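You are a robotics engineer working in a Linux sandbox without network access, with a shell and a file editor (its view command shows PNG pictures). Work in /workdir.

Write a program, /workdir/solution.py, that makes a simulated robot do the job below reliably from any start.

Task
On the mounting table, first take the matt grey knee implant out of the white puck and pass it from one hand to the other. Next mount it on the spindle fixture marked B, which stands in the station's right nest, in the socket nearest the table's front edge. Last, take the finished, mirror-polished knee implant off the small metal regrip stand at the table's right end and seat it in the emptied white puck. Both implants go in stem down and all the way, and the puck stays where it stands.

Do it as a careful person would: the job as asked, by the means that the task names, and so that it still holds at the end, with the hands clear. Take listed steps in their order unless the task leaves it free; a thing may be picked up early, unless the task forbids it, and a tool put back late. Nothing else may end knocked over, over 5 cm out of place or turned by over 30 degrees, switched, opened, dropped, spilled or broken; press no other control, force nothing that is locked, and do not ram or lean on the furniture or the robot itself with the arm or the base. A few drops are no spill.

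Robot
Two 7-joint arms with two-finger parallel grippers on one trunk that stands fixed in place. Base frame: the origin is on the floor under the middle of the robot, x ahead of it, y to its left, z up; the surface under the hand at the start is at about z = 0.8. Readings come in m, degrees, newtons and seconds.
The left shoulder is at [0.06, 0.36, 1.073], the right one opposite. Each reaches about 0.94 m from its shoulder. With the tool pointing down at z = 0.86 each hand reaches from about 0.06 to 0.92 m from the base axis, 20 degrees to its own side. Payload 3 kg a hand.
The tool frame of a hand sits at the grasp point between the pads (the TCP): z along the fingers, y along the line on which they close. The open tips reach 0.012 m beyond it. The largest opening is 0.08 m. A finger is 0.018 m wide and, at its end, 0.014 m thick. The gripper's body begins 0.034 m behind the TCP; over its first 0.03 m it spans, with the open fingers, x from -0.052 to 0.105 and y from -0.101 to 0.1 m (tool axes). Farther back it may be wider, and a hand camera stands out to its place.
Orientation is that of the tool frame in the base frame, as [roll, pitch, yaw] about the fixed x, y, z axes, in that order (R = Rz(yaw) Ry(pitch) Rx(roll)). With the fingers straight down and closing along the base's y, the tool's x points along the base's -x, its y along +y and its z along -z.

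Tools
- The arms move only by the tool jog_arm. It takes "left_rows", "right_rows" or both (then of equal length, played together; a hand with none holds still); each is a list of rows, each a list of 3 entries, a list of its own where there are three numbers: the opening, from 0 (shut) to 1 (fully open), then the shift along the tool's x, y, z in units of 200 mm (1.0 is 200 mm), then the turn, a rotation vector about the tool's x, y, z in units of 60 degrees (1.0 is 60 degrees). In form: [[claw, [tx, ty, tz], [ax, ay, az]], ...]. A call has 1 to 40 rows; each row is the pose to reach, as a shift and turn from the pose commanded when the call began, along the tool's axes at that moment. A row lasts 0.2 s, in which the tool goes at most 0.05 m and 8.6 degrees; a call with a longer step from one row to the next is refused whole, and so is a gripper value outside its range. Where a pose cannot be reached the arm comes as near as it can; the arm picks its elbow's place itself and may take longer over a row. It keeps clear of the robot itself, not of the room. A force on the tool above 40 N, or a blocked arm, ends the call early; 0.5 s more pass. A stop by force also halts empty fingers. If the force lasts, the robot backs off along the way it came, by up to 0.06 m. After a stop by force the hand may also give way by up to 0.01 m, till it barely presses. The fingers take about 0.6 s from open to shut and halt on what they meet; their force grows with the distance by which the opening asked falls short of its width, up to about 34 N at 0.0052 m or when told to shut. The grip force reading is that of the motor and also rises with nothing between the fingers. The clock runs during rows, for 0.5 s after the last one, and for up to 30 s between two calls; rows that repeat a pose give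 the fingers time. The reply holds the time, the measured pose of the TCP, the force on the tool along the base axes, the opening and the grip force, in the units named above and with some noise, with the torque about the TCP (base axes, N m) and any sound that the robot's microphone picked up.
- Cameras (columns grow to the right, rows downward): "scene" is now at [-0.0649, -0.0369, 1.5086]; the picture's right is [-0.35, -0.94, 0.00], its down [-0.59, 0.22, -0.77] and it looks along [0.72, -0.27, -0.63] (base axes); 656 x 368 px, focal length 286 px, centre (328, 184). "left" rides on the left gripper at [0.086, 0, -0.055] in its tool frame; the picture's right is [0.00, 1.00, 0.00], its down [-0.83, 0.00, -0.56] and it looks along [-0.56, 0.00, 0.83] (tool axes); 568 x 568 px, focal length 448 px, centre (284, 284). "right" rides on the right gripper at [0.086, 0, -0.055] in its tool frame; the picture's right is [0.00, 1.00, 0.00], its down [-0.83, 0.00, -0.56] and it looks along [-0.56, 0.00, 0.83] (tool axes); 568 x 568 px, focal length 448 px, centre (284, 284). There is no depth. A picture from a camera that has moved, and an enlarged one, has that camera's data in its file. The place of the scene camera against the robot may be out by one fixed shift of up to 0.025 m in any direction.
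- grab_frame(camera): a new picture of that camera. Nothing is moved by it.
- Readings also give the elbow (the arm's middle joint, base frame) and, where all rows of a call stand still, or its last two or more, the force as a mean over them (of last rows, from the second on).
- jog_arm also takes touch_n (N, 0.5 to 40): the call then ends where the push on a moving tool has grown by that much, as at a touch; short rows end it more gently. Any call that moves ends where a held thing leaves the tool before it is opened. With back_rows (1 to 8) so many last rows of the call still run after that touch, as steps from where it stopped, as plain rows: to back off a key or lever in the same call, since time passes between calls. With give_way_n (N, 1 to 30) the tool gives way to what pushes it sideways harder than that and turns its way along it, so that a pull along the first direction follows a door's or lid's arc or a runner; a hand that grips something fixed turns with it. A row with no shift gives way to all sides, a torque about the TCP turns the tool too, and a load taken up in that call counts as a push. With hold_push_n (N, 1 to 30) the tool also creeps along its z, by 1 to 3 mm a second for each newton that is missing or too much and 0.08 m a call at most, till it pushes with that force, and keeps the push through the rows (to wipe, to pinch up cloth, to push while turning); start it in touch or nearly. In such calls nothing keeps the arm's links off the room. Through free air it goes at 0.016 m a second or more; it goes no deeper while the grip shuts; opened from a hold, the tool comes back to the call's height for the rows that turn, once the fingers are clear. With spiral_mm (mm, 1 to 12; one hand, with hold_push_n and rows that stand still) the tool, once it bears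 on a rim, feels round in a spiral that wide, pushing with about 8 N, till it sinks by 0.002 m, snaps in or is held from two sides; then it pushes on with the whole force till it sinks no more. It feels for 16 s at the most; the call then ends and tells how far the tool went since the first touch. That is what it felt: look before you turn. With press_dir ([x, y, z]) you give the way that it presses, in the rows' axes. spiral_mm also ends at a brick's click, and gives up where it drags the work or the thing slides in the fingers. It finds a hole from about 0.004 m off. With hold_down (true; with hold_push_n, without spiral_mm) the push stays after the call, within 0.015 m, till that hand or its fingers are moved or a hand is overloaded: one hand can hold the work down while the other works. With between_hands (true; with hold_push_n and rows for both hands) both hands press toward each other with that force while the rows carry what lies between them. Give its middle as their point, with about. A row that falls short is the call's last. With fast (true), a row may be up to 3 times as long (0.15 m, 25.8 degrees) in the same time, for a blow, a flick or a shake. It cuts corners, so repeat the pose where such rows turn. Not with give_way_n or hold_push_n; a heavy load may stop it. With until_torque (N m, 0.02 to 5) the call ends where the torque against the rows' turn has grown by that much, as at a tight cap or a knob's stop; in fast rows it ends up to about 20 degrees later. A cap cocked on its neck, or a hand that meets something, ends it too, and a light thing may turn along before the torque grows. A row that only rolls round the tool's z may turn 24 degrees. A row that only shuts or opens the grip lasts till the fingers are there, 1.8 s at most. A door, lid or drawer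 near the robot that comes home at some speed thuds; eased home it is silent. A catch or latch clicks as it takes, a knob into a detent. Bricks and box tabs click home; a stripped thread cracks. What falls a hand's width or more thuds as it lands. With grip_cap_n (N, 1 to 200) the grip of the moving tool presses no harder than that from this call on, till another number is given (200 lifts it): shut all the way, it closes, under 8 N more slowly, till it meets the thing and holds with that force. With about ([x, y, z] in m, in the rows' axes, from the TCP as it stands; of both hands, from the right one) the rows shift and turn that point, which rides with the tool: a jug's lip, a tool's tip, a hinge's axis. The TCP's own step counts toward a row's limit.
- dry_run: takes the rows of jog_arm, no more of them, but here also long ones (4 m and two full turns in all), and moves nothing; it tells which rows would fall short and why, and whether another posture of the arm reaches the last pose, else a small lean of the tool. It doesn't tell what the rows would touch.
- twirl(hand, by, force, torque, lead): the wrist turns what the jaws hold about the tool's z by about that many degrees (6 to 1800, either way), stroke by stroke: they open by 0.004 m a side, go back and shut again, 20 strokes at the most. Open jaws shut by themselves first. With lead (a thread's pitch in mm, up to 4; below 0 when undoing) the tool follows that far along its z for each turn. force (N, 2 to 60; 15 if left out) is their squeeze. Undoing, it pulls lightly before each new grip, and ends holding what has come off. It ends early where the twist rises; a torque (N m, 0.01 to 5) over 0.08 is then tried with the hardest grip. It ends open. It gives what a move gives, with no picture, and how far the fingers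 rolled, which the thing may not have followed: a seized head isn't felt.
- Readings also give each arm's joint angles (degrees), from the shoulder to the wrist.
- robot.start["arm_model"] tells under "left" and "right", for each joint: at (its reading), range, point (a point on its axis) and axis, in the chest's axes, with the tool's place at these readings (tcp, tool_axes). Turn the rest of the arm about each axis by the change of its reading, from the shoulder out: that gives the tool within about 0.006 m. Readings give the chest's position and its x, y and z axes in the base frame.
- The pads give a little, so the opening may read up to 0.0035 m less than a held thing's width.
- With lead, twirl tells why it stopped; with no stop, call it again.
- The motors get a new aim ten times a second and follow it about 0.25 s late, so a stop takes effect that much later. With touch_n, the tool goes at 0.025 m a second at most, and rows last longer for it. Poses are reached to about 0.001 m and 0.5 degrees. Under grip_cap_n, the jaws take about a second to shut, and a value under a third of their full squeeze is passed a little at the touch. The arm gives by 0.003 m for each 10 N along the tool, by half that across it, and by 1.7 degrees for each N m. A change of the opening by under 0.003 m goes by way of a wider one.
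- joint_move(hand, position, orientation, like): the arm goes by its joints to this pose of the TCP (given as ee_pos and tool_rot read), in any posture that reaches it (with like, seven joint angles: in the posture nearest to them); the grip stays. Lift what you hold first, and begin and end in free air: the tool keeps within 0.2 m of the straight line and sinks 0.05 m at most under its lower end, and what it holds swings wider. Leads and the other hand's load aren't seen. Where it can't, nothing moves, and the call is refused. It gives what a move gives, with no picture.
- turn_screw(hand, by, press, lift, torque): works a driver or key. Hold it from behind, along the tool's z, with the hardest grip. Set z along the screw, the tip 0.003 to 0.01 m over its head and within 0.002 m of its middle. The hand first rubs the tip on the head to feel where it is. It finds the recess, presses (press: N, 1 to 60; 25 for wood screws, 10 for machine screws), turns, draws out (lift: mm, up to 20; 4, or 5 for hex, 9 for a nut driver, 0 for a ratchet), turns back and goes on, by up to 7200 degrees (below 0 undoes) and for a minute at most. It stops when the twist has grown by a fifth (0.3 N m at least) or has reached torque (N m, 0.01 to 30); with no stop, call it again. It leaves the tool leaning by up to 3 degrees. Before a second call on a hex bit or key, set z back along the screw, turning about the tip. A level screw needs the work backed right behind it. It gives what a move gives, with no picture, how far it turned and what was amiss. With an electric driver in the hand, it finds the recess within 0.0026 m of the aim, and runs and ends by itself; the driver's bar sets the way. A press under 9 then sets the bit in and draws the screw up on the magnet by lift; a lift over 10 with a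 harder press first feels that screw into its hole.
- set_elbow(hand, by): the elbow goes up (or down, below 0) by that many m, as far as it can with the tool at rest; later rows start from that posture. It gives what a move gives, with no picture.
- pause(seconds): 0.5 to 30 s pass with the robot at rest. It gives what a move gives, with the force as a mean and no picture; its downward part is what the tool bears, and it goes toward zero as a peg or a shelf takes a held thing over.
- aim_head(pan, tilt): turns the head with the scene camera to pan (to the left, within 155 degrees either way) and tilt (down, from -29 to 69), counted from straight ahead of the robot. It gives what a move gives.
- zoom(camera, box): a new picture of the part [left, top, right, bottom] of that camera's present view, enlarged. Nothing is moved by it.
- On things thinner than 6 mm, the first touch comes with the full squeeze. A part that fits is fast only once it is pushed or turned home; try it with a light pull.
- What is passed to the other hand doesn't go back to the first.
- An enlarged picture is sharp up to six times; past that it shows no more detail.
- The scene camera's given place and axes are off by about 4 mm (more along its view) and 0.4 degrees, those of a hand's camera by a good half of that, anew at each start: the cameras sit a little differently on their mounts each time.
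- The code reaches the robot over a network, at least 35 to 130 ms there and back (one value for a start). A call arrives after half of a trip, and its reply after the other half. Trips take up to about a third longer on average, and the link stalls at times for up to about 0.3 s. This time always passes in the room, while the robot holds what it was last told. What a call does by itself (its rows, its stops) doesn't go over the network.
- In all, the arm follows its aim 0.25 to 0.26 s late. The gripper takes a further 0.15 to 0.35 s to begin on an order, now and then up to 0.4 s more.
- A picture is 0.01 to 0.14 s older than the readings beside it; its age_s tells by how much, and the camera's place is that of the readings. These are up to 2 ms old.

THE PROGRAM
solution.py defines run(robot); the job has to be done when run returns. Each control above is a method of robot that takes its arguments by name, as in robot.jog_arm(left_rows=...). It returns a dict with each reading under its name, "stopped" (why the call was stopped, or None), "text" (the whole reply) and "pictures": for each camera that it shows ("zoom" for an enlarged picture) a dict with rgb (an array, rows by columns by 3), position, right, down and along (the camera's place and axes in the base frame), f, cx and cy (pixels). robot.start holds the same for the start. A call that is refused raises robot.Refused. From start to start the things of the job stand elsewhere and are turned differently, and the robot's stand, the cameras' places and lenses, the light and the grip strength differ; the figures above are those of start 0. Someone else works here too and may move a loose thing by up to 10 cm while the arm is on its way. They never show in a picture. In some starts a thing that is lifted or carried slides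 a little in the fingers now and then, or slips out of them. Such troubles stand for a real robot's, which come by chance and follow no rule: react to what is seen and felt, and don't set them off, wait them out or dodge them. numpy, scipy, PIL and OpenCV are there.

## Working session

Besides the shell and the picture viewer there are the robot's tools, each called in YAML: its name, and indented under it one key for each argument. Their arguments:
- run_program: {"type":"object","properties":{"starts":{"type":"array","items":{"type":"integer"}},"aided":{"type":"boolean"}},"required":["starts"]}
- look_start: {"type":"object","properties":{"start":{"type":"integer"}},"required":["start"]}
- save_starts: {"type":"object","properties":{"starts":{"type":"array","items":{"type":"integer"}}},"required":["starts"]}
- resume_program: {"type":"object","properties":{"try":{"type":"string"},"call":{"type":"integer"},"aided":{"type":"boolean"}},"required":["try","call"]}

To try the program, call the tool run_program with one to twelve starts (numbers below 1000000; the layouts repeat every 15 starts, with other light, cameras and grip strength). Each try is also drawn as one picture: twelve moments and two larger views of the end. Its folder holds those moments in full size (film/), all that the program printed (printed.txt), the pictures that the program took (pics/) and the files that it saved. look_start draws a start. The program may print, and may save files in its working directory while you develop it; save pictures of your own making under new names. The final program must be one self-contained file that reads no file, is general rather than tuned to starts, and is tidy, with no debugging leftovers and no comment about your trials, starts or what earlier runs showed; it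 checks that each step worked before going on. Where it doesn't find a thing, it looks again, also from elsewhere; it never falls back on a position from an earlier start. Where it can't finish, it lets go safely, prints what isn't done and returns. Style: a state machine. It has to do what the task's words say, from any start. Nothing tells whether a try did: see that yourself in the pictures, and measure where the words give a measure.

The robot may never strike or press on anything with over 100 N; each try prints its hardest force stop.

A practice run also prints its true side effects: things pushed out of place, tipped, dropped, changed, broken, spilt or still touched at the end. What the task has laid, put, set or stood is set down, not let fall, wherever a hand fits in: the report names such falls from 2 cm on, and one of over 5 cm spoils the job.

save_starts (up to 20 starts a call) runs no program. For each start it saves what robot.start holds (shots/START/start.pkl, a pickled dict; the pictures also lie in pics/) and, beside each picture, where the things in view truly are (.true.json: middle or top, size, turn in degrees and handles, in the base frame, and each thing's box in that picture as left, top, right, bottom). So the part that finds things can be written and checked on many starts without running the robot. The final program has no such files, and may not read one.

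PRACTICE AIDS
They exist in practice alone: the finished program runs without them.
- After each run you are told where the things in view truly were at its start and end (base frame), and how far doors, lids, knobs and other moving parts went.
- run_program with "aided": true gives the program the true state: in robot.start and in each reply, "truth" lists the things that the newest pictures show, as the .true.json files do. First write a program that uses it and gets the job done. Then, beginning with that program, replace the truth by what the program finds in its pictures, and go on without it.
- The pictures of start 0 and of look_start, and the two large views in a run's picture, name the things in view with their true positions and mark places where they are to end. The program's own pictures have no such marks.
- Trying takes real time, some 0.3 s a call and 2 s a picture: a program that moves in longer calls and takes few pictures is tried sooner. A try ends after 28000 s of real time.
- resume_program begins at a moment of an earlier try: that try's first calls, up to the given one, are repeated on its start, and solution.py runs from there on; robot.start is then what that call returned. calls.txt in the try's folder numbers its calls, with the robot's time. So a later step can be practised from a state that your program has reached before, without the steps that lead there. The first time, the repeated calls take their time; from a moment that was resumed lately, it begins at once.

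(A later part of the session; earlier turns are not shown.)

```bash
cd /workdir && cat src/e_job.py src/z_dev.py; cat summ.py show.py chain.py
```

```text
# ------------------------------------------------------------------ the job

# Where to search: the middle of a level square, at the height of the thing's origin, and its reach.
STATION_AREA = np.array([0.85, 0.0, 1.03]), 0.3
PUCK_AREA = np.array([0.55, -0.3, 0.82]), 0.3
STAND_AREA = np.array([0.65, -0.65, 0.99]), 0.25
HEAD_AIMS = (-15, 38), (-30, 42), (-2, 34), (-20, 30)
VIEW_TURNS = 0, -15, 10, -25
ALL_YAWS = range(0, 360, 15)
GOOD_FIT = 0.3

PARKING = {"left": Pose(np.array([0.35, 0.42, 1.25]), tool_axes(180)),
           "right": Pose(np.array([0.42, -0.45, 1.3]), tool_axes(180))}
TRAVEL_HEIGHT = 1.18

# The hook: heights of the TCP over the stem's tip, the openings round the implant, and the squeeze.
HOOK_ENTRY, HOOK_HANG = 58 * MM, 63 * MM
HOOK_WIDE, HOOK_LOOSE, HOOK_FORCE = 74 * MM, 48 * MM, 6

# The stem grip: height of the TCP over the stem's tip, the hand's tilt and the arm's posture.
STEM_HOLD, STEM_TILT = 27 * MM, 85
STEM_POSTURE = 110, 45, -75, 118, -130, 25, -178


def confirm(model, views, pose, shift, spin, what, screens=()):
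    """The exact pose of a thing that should be near a pose; shift is in mm."""
    fit = refine(model, views, pose, np.array(shift) * MM, spin, screens, rounds=16)
    require(fit.score > GOOD_FIT, f"{what} is not seen where it was expected")
    return fit.pose


def best_of(fits, what):
    require(fits and fits[0].score > GOOD_FIT, f"{what} was not found")
    return fits[0].pose


class Job:
    """A state machine: each state is a method that returns the next one."""

    ATTEMPTS = 4

    def __init__(self, robot):
        self.rig = Rig(robot)
        self.left, self.right = Hand(self.rig, "left"), Hand(self.rig, "right")
        self.fixture = self.socket = self.puck = self.stand = self.implant = None
        self.failures = Counter()
        self.attempt = 0
        self.undone = ["passing the matt implant to the other hand", "mounting the matt implant on fixture B",
                       "seating the polished implant in the puck"]

    def run(self):
        # After trouble a state is tried again, unless an earlier one is named here.
        fallback = {self.hook_matt: self.find_matt, self.hook_polished: self.find_polished,
                    self.insert_matt: self.bring_matt, self.insert_polished: self.bring_polished}
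        state = self.prepare
        while state:
            self.attempt = self.failures[state]
            try:
                state = state()
            except Trouble as trouble:
                print(f"{state.__name__}: {trouble}")
                self.failures[state] += 1
                if state == self.give_up:
                    break
                state = fallback.get(state, state) if self.failures[state] < self.ATTEMPTS else self.give_up
        print("Not done: " + "; ".join(self.undone) if self.undone else "The job is done.")

    # Finding things

    def stow(self, hand):
        hand.fly(PARKING[hand.side].shifted(np.array([-0.04, 0, 0.02]) * self.attempt), TRAVEL_HEIGHT)

    def overview(self):
        """A view of the whole table, with the right hand out of the way."""
        self.stow(self.right)
        return [self.rig.look_round(*HEAD_AIMS[self.attempt])]

    def close_views(self, target, azimuths, tilt, distance, size=None):
        """Views of a target by the right hand, from somewhat different sides at each attempt."""
        views = []
        for azimuth in azimuths:
            pose = self.right.viewpoint(target, azimuth + VIEW_TURNS[self.attempt], tilt, distance)
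            self.right.fly(pose, 0 if views else min(self.right.pose.p[2], TRAVEL_HEIGHT))
            views.append(self.right.look(target, size) if size else self.right.look())
        return views

    def prepare(self):
        for hand in (self.left, self.right):
            self.stow(hand)
            hand.calibrate()
        return self.find_fixture

    def find_fixture(self):
        fits = search(STATION, self.overview(), *STATION_AREA, 0.012, rise=0.005, spin=3)
        rough = best_of(fits, "the station")
        rivals = [fit.score for fit in fits if np.linalg.norm(fit.pose.p - rough.p) > 0.1]
        require(fits[0].score > 1.15 * max(rivals, default=0), "the station's two nests can't be told apart")
        views = self.close_views(rough.place(SOCKETS[0]), (205, 255), 30, 0.32, 0.24)
        fits = search(FIXTURE, views, rough.p, 0.05, 0.003, range(-60, 60, 8), rise=0.004, spin=4)
        self.fixture = best_of(fits, "fixture B")
        self.socket = upright(min(self.fixture.place(SOCKETS), key=lambda p: p[0]))
        return self.ready_left

    def find_matt(self):
        fits = search(FULL_PUCK, self.overview(), *PUCK_AREA, 0.008, ALL_YAWS[::3], rise=0.005, spin=15)
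        rough = best_of(fits, "the puck with the matt implant")
        views = self.close_views(rough.p + 0.03 * UP, (160, 225), 15, 0.28)
        self.puck = best_of(search(PUCK, views, rough.p, 0.13, 0.004, rise=0.004), "the puck")
        fits = search(IMPLANT, views, self.puck.p, 0.006, 0.003, ALL_YAWS, rise=0.002, spin=8,
                      screens=[(PUCK, self.puck)])
        self.implant = best_of(fits, "the matt implant")
        return self.hook_matt

    def find_polished(self):
        fits = search(STAND, self.overview(), *STAND_AREA, 0.008, rise=0.005, spin=3)
        rough = best_of(fits, "the regrip stand")
        views = self.close_views(rough.p + 0.02 * UP, (215, 160, 105), 15, 0.26)
        self.stand = best_of(search(STAND, views, rough.p, 0.05, 0.004, rise=0.004, spin=3), "the regrip stand")
        fits = search(IMPLANT, views, self.stand.place([-0.02, 0, 0]), 0.06, 0.003, ALL_YAWS,
                      rise=0.003, spin=8, screens=[(STAND, self.stand)], keep=10)
        self.implant = best_of(fits, "the polished implant")
        return self.hook_polished

    # Picking up with the right hand

    def hook_pose(self, implant, height):
        """The right hand across the implant, its camera on the notch's side if the wrist allows."""
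        poses = [Pose(implant.place(HOOK_ENTRY * UP) + height * UP, tool_axes(implant.yaw + side))
                 for side in (90, -90)]
        return poses[0] if abs(self.right.winding(poses[0]) - 180) < 152 else poses[1]

    def hook(self, holder, what):
        """Take the implant out of its holder, so that it hangs on the pads."""
        hand, screens = self.right, [holder]
        hand.opening = HOOK_WIDE
        hand.fly(self.hook_pose(self.implant, 0.06), self.implant.p[2] + 0.19)
        implant = confirm(IMPLANT, [hand.look()], self.implant, (3, 3, 0.5), (1, 1, 3), what, screens)
        try:
            hand.follow([self.hook_pose(implant, 0.04)])
            require(hand.follow([self.hook_pose(implant, 0)], 0.005, touch=5),
                    f"the fingers touched something on the way to {what}")
            implant = confirm(IMPLANT, [hand.look()], implant, (2, 2, 0.5), (1, 1, 2), what, screens)
            hand.centre(self.hook_pose(implant, 0))
            hand.grip(HOOK_LOOSE)
            hand.shift(0.01 * UP, 0.003)
            hand.grip(0.0, HOOK_FORCE)
            require(40 * MM < hand.gap < 52 * MM, f"the fingers did not close round {what}")
        except Trouble:
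            hand.grip(HOOK_WIDE)
            hand.shift(0.07 * UP)
            raise
        hand.load = hand.pose.inverse() @ upright(hand.pose.p - HOOK_HANG * UP, implant.yaw)
        hand.shift(0.05 * UP, 0.01)

    def hanging(self, view, what):
        """Measure how the implant hangs in the right hand."""
        hand = self.right
        implant = confirm(IMPLANT, [view], hand.pose @ hand.load, (1, 2, 1), (4, 1.5, 2), what)
        hand.load = hand.pose.inverse() @ implant
        return implant

    def hook_matt(self):
        self.hook((PUCK, self.puck), "the matt implant")
        return self.hand_over

    def hook_polished(self):
        self.hook((STAND, self.stand), "the polished implant")
        return self.bring_polished

    # Letting a stem into a socket

    def feed(self, hand, measure, over):
        """Get the stem's tip in; over(height) is the hand's pose for the tip over the socket's floor.

        The arm's scatter is about as large as the stem's play. So the tip is lowered gently, and
        lifted and aimed anew for as long as the rim takes the implant's weight off the hand.
        """
        for _ in range(8):
            hand.follow([over(SOCKET_DEPTH + 6 * MM)], 0.01)
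            measure()
            hand.centre(over(SOCKET_DEPTH + 5 * MM))
            laden = hand.lift_force()
            if hand.follow([over(SOCKET_DEPTH - 4 * MM)], 0.0025, touch=5) and hand.lift_force() < laden + 1.5:
                return
        hand.shift(0.015 * UP, 0.01)
        raise Trouble("the stem does not find the socket")

    # Passing the matt implant on and mounting it

    @property
    def front(self):
        """The azimuth from which the left hand comes to the socket."""
        return float(np.clip(172 + 120 * self.socket.p[1], 160, 185))

    def stem_pose(self, tip, back=0.0):
        return Pose(tip + STEM_HOLD * UP + (2 * MM + back) * heading(self.front), tool_axes(self.front, STEM_TILT))

    @property
    def meeting(self):
        """Where the stem's tip is at the handover."""
        return self.socket.p + 0.17 * heading(self.front)

    @property
    def waiting(self):
        return self.stem_pose(self.meeting + 0.06 * heading(self.front - 90), back=0.09)

    def ready_left(self):
        """The left arm swings into its posture while nothing is near it."""
        self.stow(self.right)
        self.left.repose(self.waiting, STEM_POSTURE)
        return self.find_matt

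    def hand_over(self):
        left, right = self.left, self.right
        offer = Pose(self.meeting + HOOK_HANG * UP, tool_axes(self.front + 180))
        if gap_between(right.pose, offer)[0] > 0.01:
            right.fly(offer.shifted([0, -0.18, 0]), offer.p[2])
            right.follow([offer])
        implant = self.hanging(right.look(), "the matt implant")
        self.take_stem(implant)
        right.grip(right.FULL_OPENING)
        right.load = None
        del self.undone[0]
        return self.clear_right

    def take_stem(self, implant):
        hand = self.left
        tip = implant.place(STEM_HOLD * UP) - STEM_HOLD * UP
        try:
            hand.opening = 0.04
            hand.follow([self.stem_pose(tip, back=0.09), self.stem_pose(tip, back=0.045)])
            require(hand.follow([self.stem_pose(tip)], 0.005, touch=4), "the left fingers touched something")
            hand.centre(self.stem_pose(tip))
            hand.grip(0.0)
            require(8 * MM < hand.gap < 15 * MM, "the left fingers did not close on the stem")
        except Trouble:
            hand.grip(0.04)
            hand.follow([self.stem_pose(tip, back=0.09)])
            raise
        hand.load = hand.pose.inverse() @ implant

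    def clear_right(self):
        """The right hand leaves the implant and goes to watch the socket from the side."""
        hand = self.right
        watch = hand.viewpoint(self.socket.p + 0.04 * UP, self.front + 88, 32, 0.3)
        above = Pose(np.r_[hand.pose.p[:2], self.meeting[2] + 0.125], hand.pose.R)
        hand.follow([above], 0.02)
        hand.follow([above.shifted([0, watch.p[1] - above.p[1], 0.03])])
        hand.fly(watch)
        return self.bring_matt

    def see_matt(self, expected, shift, spin):
        """Measure the matt implant and the socket in the same views of both hands' cameras."""
        views = [self.left.look(), self.right.look(expected.p + 0.025 * UP, 0.16)]
        fingers = [(FINGERS, self.left.pose)] if self.left.load else []
        implant = confirm(IMPLANT, views, expected, shift, spin, "the matt implant",
                          [(FIXTURE, self.fixture)] + fingers)
        self.socket = confirm(SOCKET, views, self.socket, (1, 1, 0.7), (0, 0, 0), "the socket", [(IMPLANT, implant)])
        return implant

    def see_held_matt(self):
        hand = self.left
        require(hand.gap > 5 * MM, "the matt implant has left the fingers")
        implant = self.see_matt(hand.pose @ hand.load, (2, 5, 4), (7, 1.5, 5))
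        hand.load = hand.pose.inverse() @ implant
        return implant

    def over_socket(self, height, back=0.0):
        """The left hand's pose that holds the stem upright, with its tip at a height over the socket's floor."""
        stem = self.left.load.R[:, 2]
        axes = tool_axes(self.front, np.clip(np.degrees(np.arctan2(-stem[0], -stem[2])), 75, 92))
        return Pose(self.socket.p + height * UP + back * heading(self.front) - axes @ self.left.load.p, axes)

    def bring_matt(self):
        hand = self.left
        near = self.over_socket(SOCKET_DEPTH + 16 * MM, back=0.01)
        hand.follow([Pose(np.r_[hand.pose.p[:2], near.p[2]], hand.pose.R), near], 0.03)
        self.see_held_matt()
        return self.insert_matt

    def insert_matt(self):
        hand = self.left
        self.feed(hand, self.see_held_matt, self.over_socket)
        free_length = (hand.pose.p - hand.pose.place(hand.load.p))[2] - 12 * MM
        hand.follow([self.over_socket(max(SOCKET_DEPTH - free_length, 2 * MM))], 0.003, touch=6)
        self.implant = self.see_held_matt()
        miss = self.implant.p - self.socket.p
        require(np.hypot(*miss[:2]) < 3 * MM and miss[2] < SOCKET_DEPTH - 7 * MM, "the stem did not enter the socket")
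        hand.grip(hand.FULL_OPENING)
        hand.load = None
        return self.check_matt

    def check_matt(self):
        self.left.follow([self.stem_pose(self.socket.p + 0.01 * UP, back=0.07 + 0.01 * self.attempt)], 0.015)
        implant = self.see_matt(upright(self.socket.p, self.implant.yaw), (2, 2, 4), (3, 3, 8))
        require(np.linalg.norm(implant.p - self.socket.p) < 3 * MM, "the matt implant is not all the way in")
        del self.undone[0]
        return self.clear_left

    def clear_left(self):
        self.left.follow([self.stem_pose(self.meeting), self.waiting])
        return self.find_polished

    # Seating the polished implant

    def over_puck(self, height):
        axes = tool_axes(170)
        return Pose(self.puck.p + height * UP - axes @ self.right.load.p, axes)

    def see_held_polished(self):
        view = self.right.look()
        implant = self.hanging(view, "the polished implant")
        self.puck = confirm(PUCK, [view], self.puck, (3, 3, 0.3), (0, 0, 0), "the puck", [(IMPLANT, implant)])

    def bring_polished(self):
        hand = self.right
        hand.grip(0.0)
        aside = ((0, 0), (0.08, 0), (-0.04, -0.05), (-0.04, 0.05))[self.attempt]
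        lookout = self.over_puck(0.17).shifted([*aside, 0])
        hand.fly(lookout, TRAVEL_HEIGHT if hand.pose.p[2] > lookout.p[2] + 0.02 else lookout.p[2])
        view = hand.look()
        screens = [(IMPLANT, self.hanging(view, "the polished implant"))]
        self.puck = best_of(search(PUCK, [view], self.puck.p, 0.13, 0.004, screens=screens), "the puck")
        hand.follow([self.over_puck(0.1), self.over_puck(SOCKET_DEPTH + 15 * MM)], 0.03)
        return self.insert_polished

    def insert_polished(self):
        """With the hook loosened the implant only rests on the pads, so the rim can't lever it over."""
        hand = self.right
        hand.grip(HOOK_LOOSE)
        self.feed(hand, self.see_held_polished, self.over_puck)
        require(hand.follow([self.over_puck(-3 * MM)], 0.003, touch=6), "the hand was stopped on the way down")
        self.implant = hand.pose @ hand.load
        hand.grip(hand.FULL_OPENING)
        hand.load = None
        hand.shift(0.07 * UP, 0.015)
        return self.check_polished

    def check_polished(self):
        views = self.close_views(self.puck.p + 0.03 * UP, (170, 230), 20, 0.26)
        implant = confirm(IMPLANT, views, upright(self.puck.p, self.implant.yaw), (2, 2, 4), (3, 3, 5),
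                          "the polished implant", [(PUCK, self.puck)])
        puck = confirm(PUCK, views, self.puck, (2, 2, 1), (0, 0, 0), "the puck", [(IMPLANT, implant)])
        require(np.linalg.norm(implant.p - puck.p) < 3 * MM, "the polished implant is not all the way in")
        del self.undone[0]
        return self.finish

    # Ending

    def finish(self):
        self.stow(self.right)

    def give_up(self):
        return None


def run(robot):
    Job(robot).run()


# ---- development instrumentation
import builtins, pickle, sys, time
_LOG = open('log.txt', 'w'); _REC = []; _S = {'n': 0, 'truth': {}, 'job': None}
np.set_printoptions(precision=1, suppress=True, linewidth=200)
def _log(*a): builtins.print(*a, file=_LOG, flush=True)
def print(*a): builtins.print(*a); _log('!!', *a)
_NAMES = {id(v): k for k, v in globals().items() if isinstance(v, Model)}
def _true(name):
    t = _S['truth'].get(name)
    if t is None: return None
    if 'centre' in t and 'implant' in name: return np.array(t['centre']) - [0, 0, .039], t['yaw'], t['tilt']
    if name == 'spindle fixture': return np.array(t['centre']) - [0, 0, .16], t['yaw'] + 90, 0
    return np.array(t['top']), 0, 0
_call = Rig.call
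def call(self, control, **k):
    _S['n'] += 1
    r = _call(self, control, **k)
    for t in r.get('truth', []): _S['truth'][t['name']] = t
    for c, p in r.get('pictures', {}).items(): p['id'] = '%03d_%s' % (_S['n'], c)
    if control in ('jog_arm', 'joint_move'):
        h = k.get('hand') or ('left' if 'left_rows' in k else 'right')
        _log('   %d t%.0f %s %s' % (_S['n'], r['clock'], control[:3], h), len(k.get(h + '_rows', [])), r[h + '_ee_pos'], 'g%.1f' % (r[h + '_finger_gap'] * 1000), 'F', r[h + '_wrist_force'],
             'q', np.round(r[h + '_joint angles']).astype(int).tolist(), (r['stopped'] or '')[:90], r.get('heard', ''))
    if control == 'pause': _log('   %d pause' % _S['n'], r['left_mean force'], r['right_mean force'])
    return r
Rig.call = call
_vinit = View.__init__
def vinit(self, picture, offset=(0, 0, 0)):
    _vinit(self, picture, offset); self.id = picture.get('id'); self.offset = np.array(offset)
View.__init__ = vinit
def _note(kind, model, views, prior, fit, screens, extra, args):
    name = _NAMES.get(id(model), 'pads'); err = ''
    keys = {'IMPLANT': ['matt knee implant', 'polished knee implant'], 'FULL_PUCK': ['matt knee implant'], 'PUCK': ['white puck socket'],
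            'FIXTURE': ['spindle fixture'], 'STATION': ['spindle fixture'], 'SOCKET': ['fixture B socket 1']}.get(name, [])
    ts = [t for t in map(_true, keys) if t is not None]; t = None
    if ts and fit:
        t = min(ts, key=lambda t: np.linalg.norm(t[0] - fit.pose.p))
        mine = fit.pose.place([0, 0, .039]) - [0, 0, .039]
        err = 'ERR %s yaw %.1f tilt %.1f/%s' % ((mine - t[0]) * 1000, wrap(fit.pose.yaw - t[1]), fit.pose.lean, t[2])
    _log(kind, name, [v.id for v in views], 'none' if not fit else 'score %.2f p %s yaw %.1f lean %.1f' % (fit.score, fit.pose.p * 1000, fit.pose.yaw, fit.pose.lean), err, extra)
    _REC.append(dict(kind=kind, model=name, views=[(v.id, v.offset) for v in views], prior=tuple(prior), pose=fit and tuple(fit.pose), score=fit and fit.score, args=args,
                     screens=[(_NAMES[id(m)], tuple(p)) for m, p in screens], true=t, state=_S.get('state')))
    pickle.dump(_REC, open('fits.pkl', 'wb'))
_refine, _search = refine, search
def refine(model, views, pose, shift, spin, screens=(), *a, **k):
    fit = _refine(model, views, pose, shift, spin, screens, *a, **k)
    if sys._getframe(1).f_code.co_name in ('confirm', 'calibrate'): _note('fit', model, views, pose, fit, screens, 'moved %s' % (pose.local(fit.pose.p) * 1000), (shift, spin))
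    return fit
def search(model, views, middle, *a, **k):
    t = time.process_time(); fits = _search(model, views, middle, *a, **k)
    riv = [f.score for f in fits[1:] if gap_between(f.pose, fits[0].pose)[0] > .03 or gap_between(f.pose, fits[0].pose)[1] > 30]
    _note('search', model, views, upright(middle), fits[0] if fits else None, k.get('screens', ()), 'rival %.2f %.1fs' % (max(riv, default=0), time.process_time() - t), (a, {x: y for x, y in k.items() if x != 'screens'}))
    return fits
def _wrap(name):
    f = getattr(Job, name)
    def g(self):
        _log('==', name); _S['state'] = name
        return f(self)
    g.__name__ = name; setattr(Job, name, g)
for _n in [n for n, f in vars(Job).items() if callable(f) and f.__code__.co_argcount == 1 and n not in ('run', 'overview', 'see_held_matt', 'see_held_polished')]: _wrap(_n)
import sys,glob,re
for d in sorted(glob.glob('runs/%s*'%sys.argv[1]),key=lambda d:int(d.split('start')[1])):
    L=open(d+'/log.txt').read().split('\n');st=None;o=[]
    for l in L:
        l=re.sub(' +',' ',l)
        if l.startswith('=='): st=l[3:]
        elif l.startswith('!!') and 'is done' not in l: o.append('\n     '+l+'\n    ')
        elif l.startswith(('fit','search')) and 'pads' not in l and 'none' not in l:
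            m=re.search(r'ERR \[(.*?)\]',l);e=max(abs(float(x)) for x in m.group(1).split()) if m else None
            r=re.search(r'rival (\S+)',l)
            o.append('%s%s%s%s'%(l.split()[1][:3].lower(),re.search(r'score (\S+)',l).group(1)[1:],'/'+r.group(1)[1:] if r else '','(%.1f)'%e if e and e>1 and 'scene' not in l else ''))
        elif 'stopped in' in l: o.append('[stop %s]'%l.split()[0])
    print(d[5:],' '.join(o))
# show.py run cols size id[:span]...   overlays of the recorded fits that used these pictures
exec(open('fitlib.py').read())
run=glob.glob('runs/%s'%sys.argv[1])[0];cols=int(sys.argv[2]);size=int(sys.argv[3]);R=pickle.load(open(run+'/fits.pkl','rb'));ims=[]
files=sorted(glob.glob(run+'/pics/*.png'))[3:];calls=[int(l.split()[0]) for l in open(run+'/calls.txt') if l.split()[-1] in('grab_frame','zoom')];FILE=dict(zip(calls,files))
for a in sys.argv[4:]:
    n,*span=a.split(':');f=FILE[int(n)];id_='%03d_'%int(n)+f.split('_')[-1][:-4];items=[];off=(0,0,0);c=None
    for r in R:
        for i,o in r['views']:
            if i==id_ and r['pose'] and r['model']!='pads':
                off=o;items.append((globals()[r['model']],Pose(*r['pose']),[(globals()[m],Pose(*p)) for m,p in r['screens']]));c=Pose(*r['pose']).place(items[-1][0].middle) if c is None else c
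    v=V(f,off);ims.append(draw(v,items,size,(c,float(span[0]))) if span else draw(v,items,size/v.size.max()))
sheet(ims,cols)
class Chain:
    def __init__(s,start,hand):
        m=start['arm_model'][hand]
        s.at=np.array(m['at']);s.lo,s.hi=np.array(m['range'],float).T
        C=np.array(start['chest axes']).T;c=np.array(start['chest position'])
        s.pt=np.array(m['point'])@C.T+c;s.ax=np.array([unit(a) for a in m['axis']])@C.T
        s.tcp=C@np.array(m['tcp'])+c;s.R0=Rot.from_matrix(C@np.array(m['tool_axes']).T).as_matrix()
        s.K=[np.cross(np.eye(3),a) for a in s.ax]
    def fk(s,q):
        n=len(q);R=np.tile(np.eye(3),(n,1,1));t=np.zeros((n,3));P=np.empty((n,7,3));A=np.empty((n,7,3))
        th=np.radians(q-s.at)
        for i,K in enumerate(s.K):
            P[:,i]=R@s.pt[i]+t;A[:,i]=R@s.ax[i]
            R=R@(np.eye(3)+np.sin(th[:,i,None,None])*K+(1-np.cos(th[:,i,None,None]))*(K@K))
            t=P[:,i]-R@s.pt[i]
        return R@s.tcp+t,R@s.R0,P,A
    def ik(s,p,R,q,it=40):
        q=np.array(q,float)
        for k in range(it):
            pp,RR,P,A=s.fk(q)
            e=np.c_[p-pp,0.3*Rot.from_matrix(R@RR.transpose(0,2,1)).as_rotvec()]
            J=np.concatenate([np.cross(A,pp[:,None]-P),0.3*A],2)
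            dq=np.degrees(J@np.linalg.solve(J.transpose(0,2,1)@J+1e-4*np.eye(6),e[...,None]))[...,0]
            q=np.clip(q+dq*np.minimum(1,25/(np.abs(dq).max(1,keepdims=True)+1e-9)),s.lo,s.hi)
        return q,np.linalg.norm(e,axis=1)
    def margin(s,q): return np.minimum(q-s.lo,s.hi-q).min(-1)
    def sols(s,p,R,n=400):
        q,e=s.ik(np.array(p),R,np.random.default_rng(0).uniform(s.lo,s.hi,(n,7)),60)
        q=q[e<1e-3];q=q[np.argsort(-s.margin(q))];out=[]
        for x in q:
            if not any(np.abs(x-o).max()<35 for o in out): out.append(x)
        return np.array(out).reshape(-1,7)
```

```bash
cd /workdir && ls runs | tail -20; cat runs/022_start0/log.txt | cut -c1-220 | tail -130
```

```text
016_start11
016_start2
016_start9
017_start4
018_start0
018_start1
018_start11
018_start2
018_start4
019_start0
019_start1
019_start11
019_start2
019_start9
020_start0
021_start0
022_start0
022_start7
022_start8
022_start9
== prepare
   1 t4 jog left 16 [0.3481, 0.4231, 1.2495] g80.0 F [1.0, -0.3, -0.1] q [23, -51, -20, 132, -16, 97, 8]  
fit pads ['002_left'] score 0.72 p [ 348.4  423.3 1246.7] yaw 180.0 lean 180.0  moved [-0.3  0.2  2.8]
   3 t6 jog right 6 [0.4195, -0.4504, 1.3001] g79.9 F [0.2, 0.5, 0.4] q [-6, -31, -5, 115, -3, 96, -11]  
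fit pads ['004_right'] score 0.70 p [ 420.  -450.3 1296.6] yaw 180.0 lean 180.0  moved [-0.5  0.1  3.5]
== find_fixture
   5 t8 jog right 5 [0.4204, -0.4498, 1.3001] g79.9 F [0.7, -0.2, 0.4] q [-6, -31, -5, 115, -3, 96, -11]  
search STATION ['007_scene'] score 0.47 p [ 895.2  -17.3 1035.8] yaw 1.0 lean 0.0  rival 0.35 0.8s
   8 t14 jog right 16 [0.6712, -0.097, 1.1706] g79.9 F [0.2, -0.1, 0.1] q [9, 3, 14, 110, 0, 36, -2]  
   10 t18 jog right 12 [0.7905, -0.2004, 1.1707] g79.9 F [0.3, 0.3, 0.4] q [-6, 30, 17, 68, 20, 71, -71]  
search FIXTURE ['009_zoom', '011_zoom'] score 0.47 p [ 899.8   -9.  1029.3] yaw 0.2 lean 0.0 ERR [-0.2  1.  -0.7] yaw 0.2 tilt 0.0/0 rival 0.26 2.8s
== ready_left
   12 t25 jog right 16 [0.418, -0.4492, 1.2994] g79.9 F [0.3, -0.6, -1.1] q [-23, -32, 6, 116, 3, 96, -18]  
   13 t30 joi left 0 [0.5953, 0.0915, 1.056] g80.0 F [-1.2, 0.4, -0.4] q [118, 36, -89, 133, -154, 30, -164]  
   14 t31 jog left 3 [0.5965, 0.0915, 1.0568] g80.0 F [0.3, 0.0, 0.1] q [118, 36, -89, 133, -153, 31, -164]  
== find_matt
   15 t32 jog right 5 [0.4203, -0.4501, 1.3006] g79.9 F [-0.6, 1.1, -0.4] q [-23, -31, 6, 115, 3, 96, -18]  
search FULL_PUCK ['017_scene'] score 0.54 p [ 523.6 -312.   821.3] yaw -88.2 lean 0.0 ERR [ -6.4 -12.    1.3] yaw 1.8 tilt 0.0/0 rival 0.39 2.5s
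   18 t40 jog right 14 [0.4195, -0.2712, 1.0037] g79.9 F [0.2, 0.4, -0.4] q [-18, -39, 39, 164, 24, 38, 19]  
   20 t43 jog right 14 [0.4413, -0.3944, 1.0043] g79.9 F [0.5, -0.6, 0.2] q [-6, -28, -3, 160, 17, 40, -66]  
search PUCK ['019_right', '021_right'] score 0.46 p [ 529.5 -299.6  820.1] yaw 0.0 lean 0.0 ERR [-0.5  0.4  0.1] yaw 0.0 tilt 0.0/0 rival 0.10 1.8s
search IMPLANT ['019_right', '021_right'] score 0.69 p [ 529.5 -299.7  820. ] yaw -90.0 lean 0.0 ERR [-0.5  0.3  0. ] yaw 0.0 tilt 0.0/0 rival 0.38 1.9s
== hook_matt
   22 t53 jog right 25 [0.527, -0.2975, 0.9381] g74.0 F [-0.4, -0.3, -0.1] q [14, -1, -6, 142, 0, 40, -172]  
fit IMPLANT ['023_right'] score 0.65 p [ 531.1 -300.3  820.3] yaw -90.2 lean 1.1 ERR [ 0.4 -0.3  0.3] yaw -0.2 tilt 1.1/0 moved [0.6 1.6 0.3]
   24 t55 jog right 3 [0.5299, -0.3014, 0.9183] g74.0 F [-1.0, -0.2, 0.7] q [14, 2, -7, 142, 0, 36, -173]  
   25 t58 jog right 11 [0.5321, -0.3014, 0.8777] g74.0 F [-0.7, 0.4, 0.4] q [13, 8, -6, 142, 2, 30, -174]  
fit IMPLANT ['026_right'] score 0.62 p [ 530.6 -300.2  820.4] yaw -89.9 lean 0.3 ERR [ 0.4 -0.   0.4] yaw 0.1 tilt 0.3/0 moved [-0.2 -0.5  0.1]
   27 t59 jog right 3 [0.5308, -0.3006, 0.8785] g74.0 F [0.3, 0.0, 0.2] q [13, 7, -6, 143, 2, 30, -174]  
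   28 t60 jog right 1 [0.5303, -0.3001, 0.8788] g48.2 F [0.6, 0.3, 0.8] q [14, 7, -6, 143, 1, 30, -174]  
   29 t62 jog right 6 [0.5299, -0.2997, 0.8879] g48.2 F [0.9, 0.5, -2.5] q [14, 6, -6, 143, 1, 31, -173]  
   30 t64 jog right 1 [0.5302, -0.2988, 0.8889] g45.5 F [0.8, -0.1, -0.4] q [14, 6, -6, 142, 1, 32, -173]  
   31 t67 jog right 8 [0.5294, -0.3002, 0.9373] g45.5 F [0.3, 0.0, -3.1] q [13, -1, -6, 142, 0, 39, -173]  
== hand_over
   32 t70 jog right 13 [0.6803, -0.1592, 1.0925] g45.5 F [0.2, -0.4, -2.7] q [18, 18, 0, 92, 0, 71, -153]  
   33 t72 jog right 7 [0.6787, 0.0169, 1.0936] g45.5 F [0.0, 0.2, -2.9] q [28, 34, 5, 67, -3, 79, -138]  
fit IMPLANT ['034_right'] score 0.65 p [ 678.9   16.7 1030.7] yaw -99.0 lean 0.5 ERR [-0.3 -0.   0.7] yaw 0.0 tilt 0.5/0 moved [0.4 0.4 0.1]
   35 t75 jog left 6 [0.6316, 0.0254, 1.0573] g40.3 F [0.3, 0.1, 1.0] q [107, 42, -79, 119, -145, 24, -168]  
   36 t78 jog left 12 [0.6763, 0.0159, 1.0583] g40.3 F [0.0, 0.0, -0.5] q [96, 44, -72, 110, -146, 22, -167]  
   37 t79 jog left 3 [0.6774, 0.0165, 1.0574] g40.3 F [-0.2, -0.1, 0.5] q [96, 44, -72, 110, -146, 22, -167]  
   38 t80 jog left 3 [0.677, 0.0177, 1.0574] g40.3 F [0.1, -0.6, 0.2] q [96, 44, -72, 110, -147, 22, -167]  
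   39 t82 jog left 1 [0.6769, 0.0176, 1.0575] g11.3 F [-0.2, -0.1, 0.0] q [96, 44, -72, 110, -147, 22, -167]  
   40 t83 jog right 1 [0.6791, 0.0169, 1.0936] g80.0 F [0.3, 0.2, -0.1] q [28, 34, 5, 67, -3, 80, -138]  
== clear_right
   41 t85 jog right 6 [0.6762, 0.0161, 1.1544] g80.0 F [-0.2, -0.1, -0.4] q [28, 35, 5, 56, -3, 89, -138]  
   42 t87 jog right 7 [0.6788, -0.1815, 1.1861] g80.0 F [1.0, 1.0, 0.2] q [14, 16, 2, 81, -1, 84, -154]  
   43 t92 jog right 18 [0.8097, -0.1797, 1.188] g80.0 F [-0.8, 0.3, 0.2] q [8, 38, -2, 52, 32, 81, -75]  
== bring_matt
   44 t94 jog left 10 [0.8315, -0.0067, 1.1011] g11.2 F [-0.5, 0.2, -3.3] q [62, 60, -63, 62, -138, 1, -172]  
fit IMPLANT ['045_left', '046_zoom'] score 0.49 p [ 832.    -6.8 1075.2] yaw -99.5 lean 1.9 ERR [-0.7  0.1  0.2] yaw 0.5 tilt 1.9/1 moved [-0.5 -1.5  1. ]
fit SOCKET ['045_left', '046_zoom'] score 0.41 p [ 844.3  -10.1 1030.2] yaw 0.0 lean 0.0 ERR [-0.7 -0.1  0.2] yaw 0.0 tilt 0.0/0 moved [-0.5 -0.9  0.9]
== insert_matt
   47 t97 jog left 4 [0.8435, -0.0091, 1.0869] g11.2 F [0.1, 0.3, -3.1] q [60, 63, -64, 60, -134, 3, -172]  
fit IMPLANT ['048_left', '049_zoom'] score 0.46 p [ 844.8   -9.5 1060.9] yaw -99.5 lean 0.3 ERR [-0.2  0.7 -0.1] yaw 0.5 tilt 0.3/0 moved [ 0.2  0.  -0.2]
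fit SOCKET ['048_left', '049_zoom'] score 0.44 p [ 844.2  -10.2 1030.3] yaw 0.0 lean 0.0 ERR [-0.8 -0.2  0.3] yaw 0.0 tilt 0.0/0 moved [-0.1 -0.   0.1]
   50 t99 jog left 3 [0.8434, -0.0105, 1.0871] g11.2 F [0.1, -0.6, -2.7] q [61, 63, -64, 60, -134, 2, -172]  
   51 t101 jog left 3 [0.8424, -0.0098, 1.0871] g11.2 F [0.2, 0.2, -1.9] q [61, 64, -66, 60, -132, 2, -173]  
   52 pause [0.11, 0.33, -2.93] [-0.09, -0.02, -0.16]
   53 t104 jog left 6 [0.8434, -0.009, 1.0783] g11.2 F [0.1, 0.0, -3.7] q [61, 64, -64, 61, -135, 4, -171]  
   54 pause [-0.14, -0.12, -3.01] [0.01, 0.16, 0.19]
   55 t107 jog left 6 [0.844, -0.0094, 1.0683] g11.2 F [0.3, 1.0, -3.2] q [61, 64, -63, 61, -135, 4, -171]  
fit IMPLANT ['056_left', '057_zoom'] score 0.49 p [ 846.1   -9.6 1042.4] yaw -99.3 lean 1.1 ERR [-0.6  0.7 -0.6] yaw 0.7 tilt 1.1/0 moved [-0.4  0.8  0.2]
fit SOCKET ['056_left', '057_zoom'] score 0.36 p [ 844.4  -10.  1030. ] yaw 0.0 lean 0.0 ERR [-0.6 -0.   0. ] yaw 0.0 tilt 0.0/0 moved [ 0.2  0.1 -0.2]
   58 t110 jog left 1 [0.8435, -0.0092, 1.0685] g79.6 F [-0.2, 0.4, -0.6] q [61, 64, -63, 61, -135, 5, -171]  
== check_matt
   59 t112 jog left 7 [0.7714, 0.0025, 1.0678] g79.6 F [-0.7, 0.0, 0.1] q [76, 53, -64, 86, -146, 14, -166]  
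fit IMPLANT ['060_left', '061_zoom'] score 0.47 p [ 844.6  -10.1 1030. ] yaw -96.9 lean 3.3 ERR [-0.6  0.3 -0.1] yaw 0.1 tilt 3.3/3 moved [ 0.   0.2 -0.1]
fit SOCKET ['060_left', '061_zoom'] score 0.45 p [ 844.3  -10.  1029.5] yaw 0.0 lean 0.0 ERR [-0.7  0.  -0.5] yaw 0.0 tilt 0.0/0 moved [-0.2  0.1 -0.5]
== clear_left
   62 t116 jog left 8 [0.5984, 0.0872, 1.054] g79.6 F [0.5, -0.3, -0.3] q [116, 37, -88, 132, -153, 30, -164]  
== find_polished
   63 t120 jog right 17 [0.4231, -0.4511, 1.2978] g80.0 F [-0.4, 0.8, 0.1] q [0, -31, -10, 115, -5, 96, -9]  
search STAND ['065_scene'] score 0.52 p [ 679.3 -658.1  998. ] yaw -0.6 lean 0.0  rival 0.15 0.7s
   66 t126 jog right 13 [0.5946, -0.7135, 1.1584] g80.0 F [0.4, -0.7, -0.1] q [-6, 14, -36, 92, 24, 74, -82]  
   68 t129 jog right 12 [0.5859, -0.6245, 1.158] g80.0 F [-0.4, 0.7, 0.1] q [6, -4, -32, 114, -1, 54, -6]  
   70 t132 jog right 12 [0.6514, -0.5613, 1.1583] g80.0 F [0.0, -1.0, -0.9] q [9, 7, -26, 100, -10, 66, 62]  
search STAND ['067_right', '069_right', '071_right'] score 0.39 p [ 695.  -651.5  989.6] yaw 1.2 lean 0.0  rival 0.16 1.9s
search IMPLANT ['067_right', '069_right', '071_right'] score 0.51 p [ 695.5 -649.5  989.6] yaw -30.0 lean 0.0 ERR [ 0.5  0.5 -0.4] yaw 0.0 tilt 0.0/0 rival 0.30 6.8s
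== hook_polished
   72 t144 jog right 12 [0.6979, -0.6508, 1.1069] g73.9 F [-0.5, -0.4, 0.1] q [-2, 31, -32, 74, 16, 80, 88]  
fit IMPLANT ['073_right'] score 0.63 p [ 695.9 -648.7  990.1] yaw -29.9 lean 1.6 ERR [0.4 0.4 0.1] yaw 0.1 tilt 1.6/0 moved [-0.   0.9  0.5]
   74 t146 jog right 3 [0.6948, -0.649, 1.0876] g73.9 F [0.2, 0.1, -0.5] q [-1, 30, -32, 78, 16, 76, 87]  
   75 t149 jog right 10 [0.6941, -0.6502, 1.0502] g73.9 F [-0.5, -0.2, -0.2] q [-1, 31, -31, 82, 16, 71, 86]  
fit IMPLANT ['076_right'] score 0.58 p [ 695.4 -649.5  990.2] yaw -29.9 lean 0.5 ERR [0.2 0.3 0.2] yaw 0.1 tilt 0.5/0 moved [-0.  -0.9  0.2]
   77 t150 jog right 3 [0.6948, -0.6499, 1.0482] g73.9 F [0.4, -0.2, -0.1] q [-1, 32, -31, 82, 16, 72, 86]  
   78 t154 jog right 1 [0.6948, -0.65, 1.0482] g48.0 F [-0.3, 0.3, 0.5] q [-1, 32, -31, 82, 16, 71, 86]  
   79 t156 jog right 6 [0.6958, -0.65, 1.0563] g47.7 F [0.3, 0.3, -3.1] q [-1, 32, -31, 81, 16, 73, 86]  
   80 t158 jog right 1 [0.696, -0.6503, 1.0571] g45.8 F [-0.8, 0.4, 1.3] q [-1, 32, -31, 80, 16, 73, 87]  
   81 t162 jog right 8 [0.6954, -0.6494, 1.107] g46.0 F [0.3, -0.1, -3.0] q [-2, 30, -31, 74, 16, 79, 87]  
== bring_polished
   82 t162 jog right 1 [0.6954, -0.6494, 1.107] g46.0 F [0.7, 0.3, -3.4] q [-2, 31, -31, 74, 16, 79, 87]  
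   83 t168 jog right 24 [0.5298, -0.2973, 1.0511] g46.0 F [0.5, -0.5, -2.8] q [23, -12, -15, 134, -4, 57, 20]  
fit IMPLANT ['084_right'] score 0.56 p [ 529.8 -297.6  988. ] yaw 79.4 lean 0.3 ERR [-0.1  0.2 -0. ] yaw -0.6 tilt 0.3/0 moved [-0.5  0.2 -0.1]
search PUCK ['084_right'] score 0.58 p [ 529.6 -299.1  820.1] yaw 0.0 lean 0.0 ERR [-0.4  0.9  0.1] yaw 0.0 tilt 0.0/0 rival 0.13 0.8s
   85 t171 jog right 7 [0.5292, -0.304, 0.9259] g46.0 F [0.8, 0.7, -2.8] q [22, 1, -15, 142, 0, 37, 17]  
== insert_polished
   86 t173 jog right 1 [0.5295, -0.3038, 0.9262] g50.7 F [0.5, 0.1, 0.1] q [22, 1, -15, 142, 0, 38, 17]  
   87 t175 jog right 4 [0.5293, -0.2994, 0.9146] g49.2 F [0.1, -0.4, -0.3] q [22, 2, -15, 142, 1, 35, 17]  
fit IMPLANT ['088_right'] score 0.09 p [ 519.4 -296.6  850.6] yaw 80.4 lean 9.0 ERR [-88.7  85.8  50.1] yaw -75.6 tilt 9.0/165 moved [ 1.1 10.4 -0.9]
!! insert_polished: the polished implant is not seen where it was expected
== bring_polished
   89 t181 jog right 1 [0.5293, -0.2994, 0.9146] g0.1 F [-0.9, 0.5, 0.0] q [22, 2, -15, 142, 1, 35, 17]  
   90 t183 jog right 8 [0.5296, -0.2993, 1.0518] g0.1 F [0.1, 0.5, 0.8] q [22, -12, -14, 134, -3, 57, 20]  
fit IMPLANT ['091_right'] score 0.09 p [ 518.4 -296.2  989.3] yaw 80.9 lean 8.7 ERR [-88.6  89.9 189.9] yaw -75.1 tilt 8.7/161 moved [ 1.  11.6  0.6]
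!! bring_polished: the polished implant is not seen where it was expected
== bring_polished
   92 t185 jog right 1 [0.5296, -0.2993, 1.0518] g0.1 F [-0.1, 0.2, -0.5] q [22, -12, -14, 134, -3, 57, 20]  
   93 t187 jog right 7 [0.6088, -0.2992, 1.0542] g0.1 F [-0.2, 0.8, -0.3] q [21, 2, -15, 119, 1, 60, 16]  
fit IMPLANT ['094_right'] score 0.07 p [ 600.5 -295.5  990.2] yaw 78.2 lean 5.5 ERR [ -8.8  90.2 191. ] yaw -77.8 tilt 5.5/161 moved [ 2.   8.5 -1. ]
!! bring_polished: the polished implant is not seen where it was expected
== bring_polished
   95 t188 jog right 1 [0.6087, -0.2992, 1.0542] g0.1 F [0.3, 0.3, 0.6] q [21, 2, -15, 119, 1, 60, 16]  
   96 t190 jog right 8 [0.488, -0.3497, 1.0529] g0.1 F [-0.2, 0.2, 0.7] q [20, -20, -18, 142, -7, 58, 17]  
fit IMPLANT ['097_right'] score 0.07 p [ 489.7 -350.9  989.2] yaw 80.2 lean 1.0 ERR [-123.9   35.4  190.2] yaw -75.8 tilt 1.0/161 moved [-0.7 -1.8 -0.6]
!! bring_polished: the polished implant is not seen where it was expected
== bring_polished
   98 t192 jog right 1 [0.4881, -0.3497, 1.0529] g0.1 F [0.1, 0.1, -0.1] q [20, -20, -18, 142, -7, 58, 17]  
   99 t194 jog right 7 [0.4874, -0.2473, 1.0547] g0.1 F [-0.7, -0.7, 0.2] q [25, -17, -10, 140, -3, 57, 28]  
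fit IMPLANT ['100_right'] score 0.14 p [ 475.  -244.8  993.7] yaw 82.0 lean 14.0 ERR [-128.8  139.1  193.5] yaw -74.0 tilt 14.0/161 moved [ 0.2 12.7  2.1]
!! bring_polished: the polished implant is not seen where it was expected
== give_up
!! Not done: seating the polished implant in the puck
```

```bash
cd /workdir && ls; cat fitlib.py xlib.py | head -80; ls shots | wc -l; cat shots/0/*scene.true.json 2>/dev/null | head -60; ls shots/0 shots/0/pics
```

```text
build.sh
chain.py
fitlib.py
k2.py
kin.py
kin_test.py
log.txt
mont.py
pics
runs
shots
show.py
solution.py
src
start0
summ.py
t1.py
t10.py
t11.py
t12.py
t13.py
t2.py
t3.py
t4.py
t5.py
t6.py
t7.py
t8.py
t9.py
tmp
util.py
vt.py
x1.py
x2.py
x3.py
x4.py
x5.py
x6.py
xcommon.py
xlib.py
exec(open('/workdir/vt.py').read())
def cma(f,x0,sig,iters=40,n=None,seed=0,verbose=False):
    """maximise f"""
    x0=np.array(x0,float);sig=np.array(sig,float);N=len(x0);rng=np.random.default_rng(seed)
    lam=n or 4+int(3*np.log(N))*2;mu=lam//2;w=np.log(mu+.5)-np.log(np.arange(1,mu+1));w/=w.sum();me=1/np.sum(w**2)
    cc=(4+me/N)/(N+4+2*me/N);cs=(me+2)/(N+me+5);c1=2/((N+1.3)**2+me);cm=min(1-c1,2*(me-2+1/me)/((N+2)**2+me));ds=1+2*max(0,np.sqrt((me-1)/(N+1))-1)+cs
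    pc=np.zeros(N);ps=np.zeros(N);C=np.eye(N);m=np.zeros(N);s=1.0;chi=np.sqrt(N)*(1-1/(4*N))
    for it in range(iters):
        D,B=np.linalg.eigh(C);D=np.sqrt(np.maximum(D,1e-12));z=rng.normal(size=(lam,N));y=(z*D)@B.T
        v=np.array([f(x0+sig*(m+s*yy)) for yy in y]);o=np.argsort(-v)[:mu];yw=w@y[o];m=m+s*yw
        ps=(1-cs)*ps+np.sqrt(cs*(2-cs)*me)*(B@(w@z[o]));pc=(1-cc)*pc+np.sqrt(cc*(2-cc)*me)*yw
        C=(1-c1-cm)*C+c1*np.outer(pc,pc)+cm*(y[o].T*w)@y[o];s*=np.exp(cs/ds*(np.linalg.norm(ps)/chi-1))
        if verbose and it%verbose==0: print(it,round(v.max(),4),round(s,3),flush=True)
    x=x0+sig*m
    return x,f(x)
def setcam(v,x):
    if not hasattr(v,'cam0'): v.cam0=v.camera
    v.camera=v.cam0@Pose(np.array(x[:3])*MM,turn(np.array(x[3:6],float)))
def score(v,model,pose,blur,screens=(),total=False):
    P,T=model.edges(pose,v.camera.p,screens);P=pose.place(P);s=v.shows(P,3)
    if not s.any(): return 0
    return float(v.agreement(P[s][None],T[s]@pose.R.T,blur)[0])/(1 if total else max(30,s.sum()))
MOUNT=Pose(np.array([85.64,0,-54.63])*MM,np.array([[0,-0.8272,-0.5619],[1,0,0],[0,-0.5619,0.8272]]))
def calib(pic,gap=0.08):
    v=View(pic);tool=v.camera@MOUNT.inverse()
    fit=refine(pads(gap),[v],tool,[0.004]*3,[0,0,0],rounds=16)
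    return v.camera.R.T@(tool.p-fit.pose.p),fit.score
import numpy as np, cv2, pickle, time
from scipy.spatial.transform import Rotation as Rot
np.set_printoptions(precision=4,suppress=True,linewidth=160)
def unit(v):
    v=np.asarray(v,float); return v/np.linalg.norm(v)
def rpy2R(r): return Rot.from_euler('xyz',r,degrees=True).as_matrix()
def R2rpy(R):
    import warnings
    with warnings.catch_warnings():
        warnings.simplefilter('ignore')
        return Rot.from_matrix(R).as_euler('xyz',degrees=True)
def rot(axis,deg): return Rot.from_rotvec(unit(axis)*np.radians(deg)).as_matrix()
def frame(z,y):
    z=unit(z);y=np.asarray(y,float);y=unit(y-(y@z)*z);return np.column_stack([np.cross(y,z),y,z])
CAM_P=np.array([0.0856,0,-0.0547])
CAM_R=np.array([[0,1,0],[-0.8273,0,-0.5618],[-0.5618,0,0.8273]]).T
def cam_pose(eye,target,right):
    a=unit(np.array(target)-eye); r=np.asarray(right,float); r=unit(r-(r@a)*a); d=np.cross(a,r)
    R=np.column_stack([r,d,a])@CAM_R.T
    R=Rot.from_matrix(R).as_matrix()
    return np.array(eye)-R@CAM_P,R
class Arm:
    def __init__(s,start,hand):
        m=start['arm_model'][hand]
        s.at=np.array(m['at']);s.rng=np.array(m['range'])
        C=np.array(start['chest axes']).T;c=np.array(start['chest position'])
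        s.pt=np.array(m['point'])@C.T+c;s.ax=np.array([unit(a) for a in m['axis']])@C.T
        s.tcp=C@np.array(m['tcp'])+c;s.R0=Rot.from_matrix(C@np.array(m['tool_axes']).T).as_matrix()
    def fk(s,q):
        R=np.eye(3);t=np.zeros(3);P=[];A=[]
        for i in range(7):
            P.append(R@s.pt[i]+t);A.append(R@s.ax[i])
            a=s.ax[i];th=np.radians(q[i]-s.at[i]);K=np.array([[0,-a[2],a[1]],[a[2],0,-a[0]],[-a[1],a[0],0]])
            Ri=np.eye(3)+np.sin(th)*K+(1-np.cos(th))*K@K
            t=R@(s.pt[i]-Ri@s.pt[i])+t;R=R@Ri
        return R@s.tcp+t,R@s.R0,np.array(P),np.array(A)
    def ik(s,p,R,q0,it=80,margin=3,pull=0.0):
        q=np.array(q0,float);mid=s.rng.mean(1);half=(s.rng[:,1]-s.rng[:,0])/2
        for k in range(it):
            pp,RR,P,A=s.fk(q)
            e=np.r_[p-pp,0.3*Rot.from_matrix(R@RR.T).as_rotvec()]
            if np.linalg.norm(e)<1e-4 and (pull==0 or k>it//2): break
            J=np.vstack([np.cross(A,pp-P).T,0.3*A.T])
            Ji=J.T@np.linalg.inv(J@J.T+1e-4*np.eye(6))
            dq=np.degrees(Ji@e)
            if pull and k<=it//2: dq+=(np.eye(7)-Ji@J)@(-pull*((q-mid)/half)**5)
            dq*=min(1,15/max(1e-9,np.abs(dq).max()))
            q=np.clip(q+dq,s.rng[:,0]+margin,s.rng[:,1]-margin)
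        return q,np.linalg.norm(e)
class Bot:
    def __init__(s,robot):
        s.r=robot;s.last=robot.start;s.claw={h:(1.0 if robot.start[h+'_finger_gap']>0.078 else 0.0) for h in('left','right')}
        s.n=0;s.cmd={h:s.pose(h) for h in('left','right')}
35
shots/0:
pics
start.pkl

shots/0/pics:
000_left.json
000_left.png
000_left.true.json
000_right.json
000_right.png
000_right.true.json
000_scene.json
000_scene.png
000_scene.true.json
```

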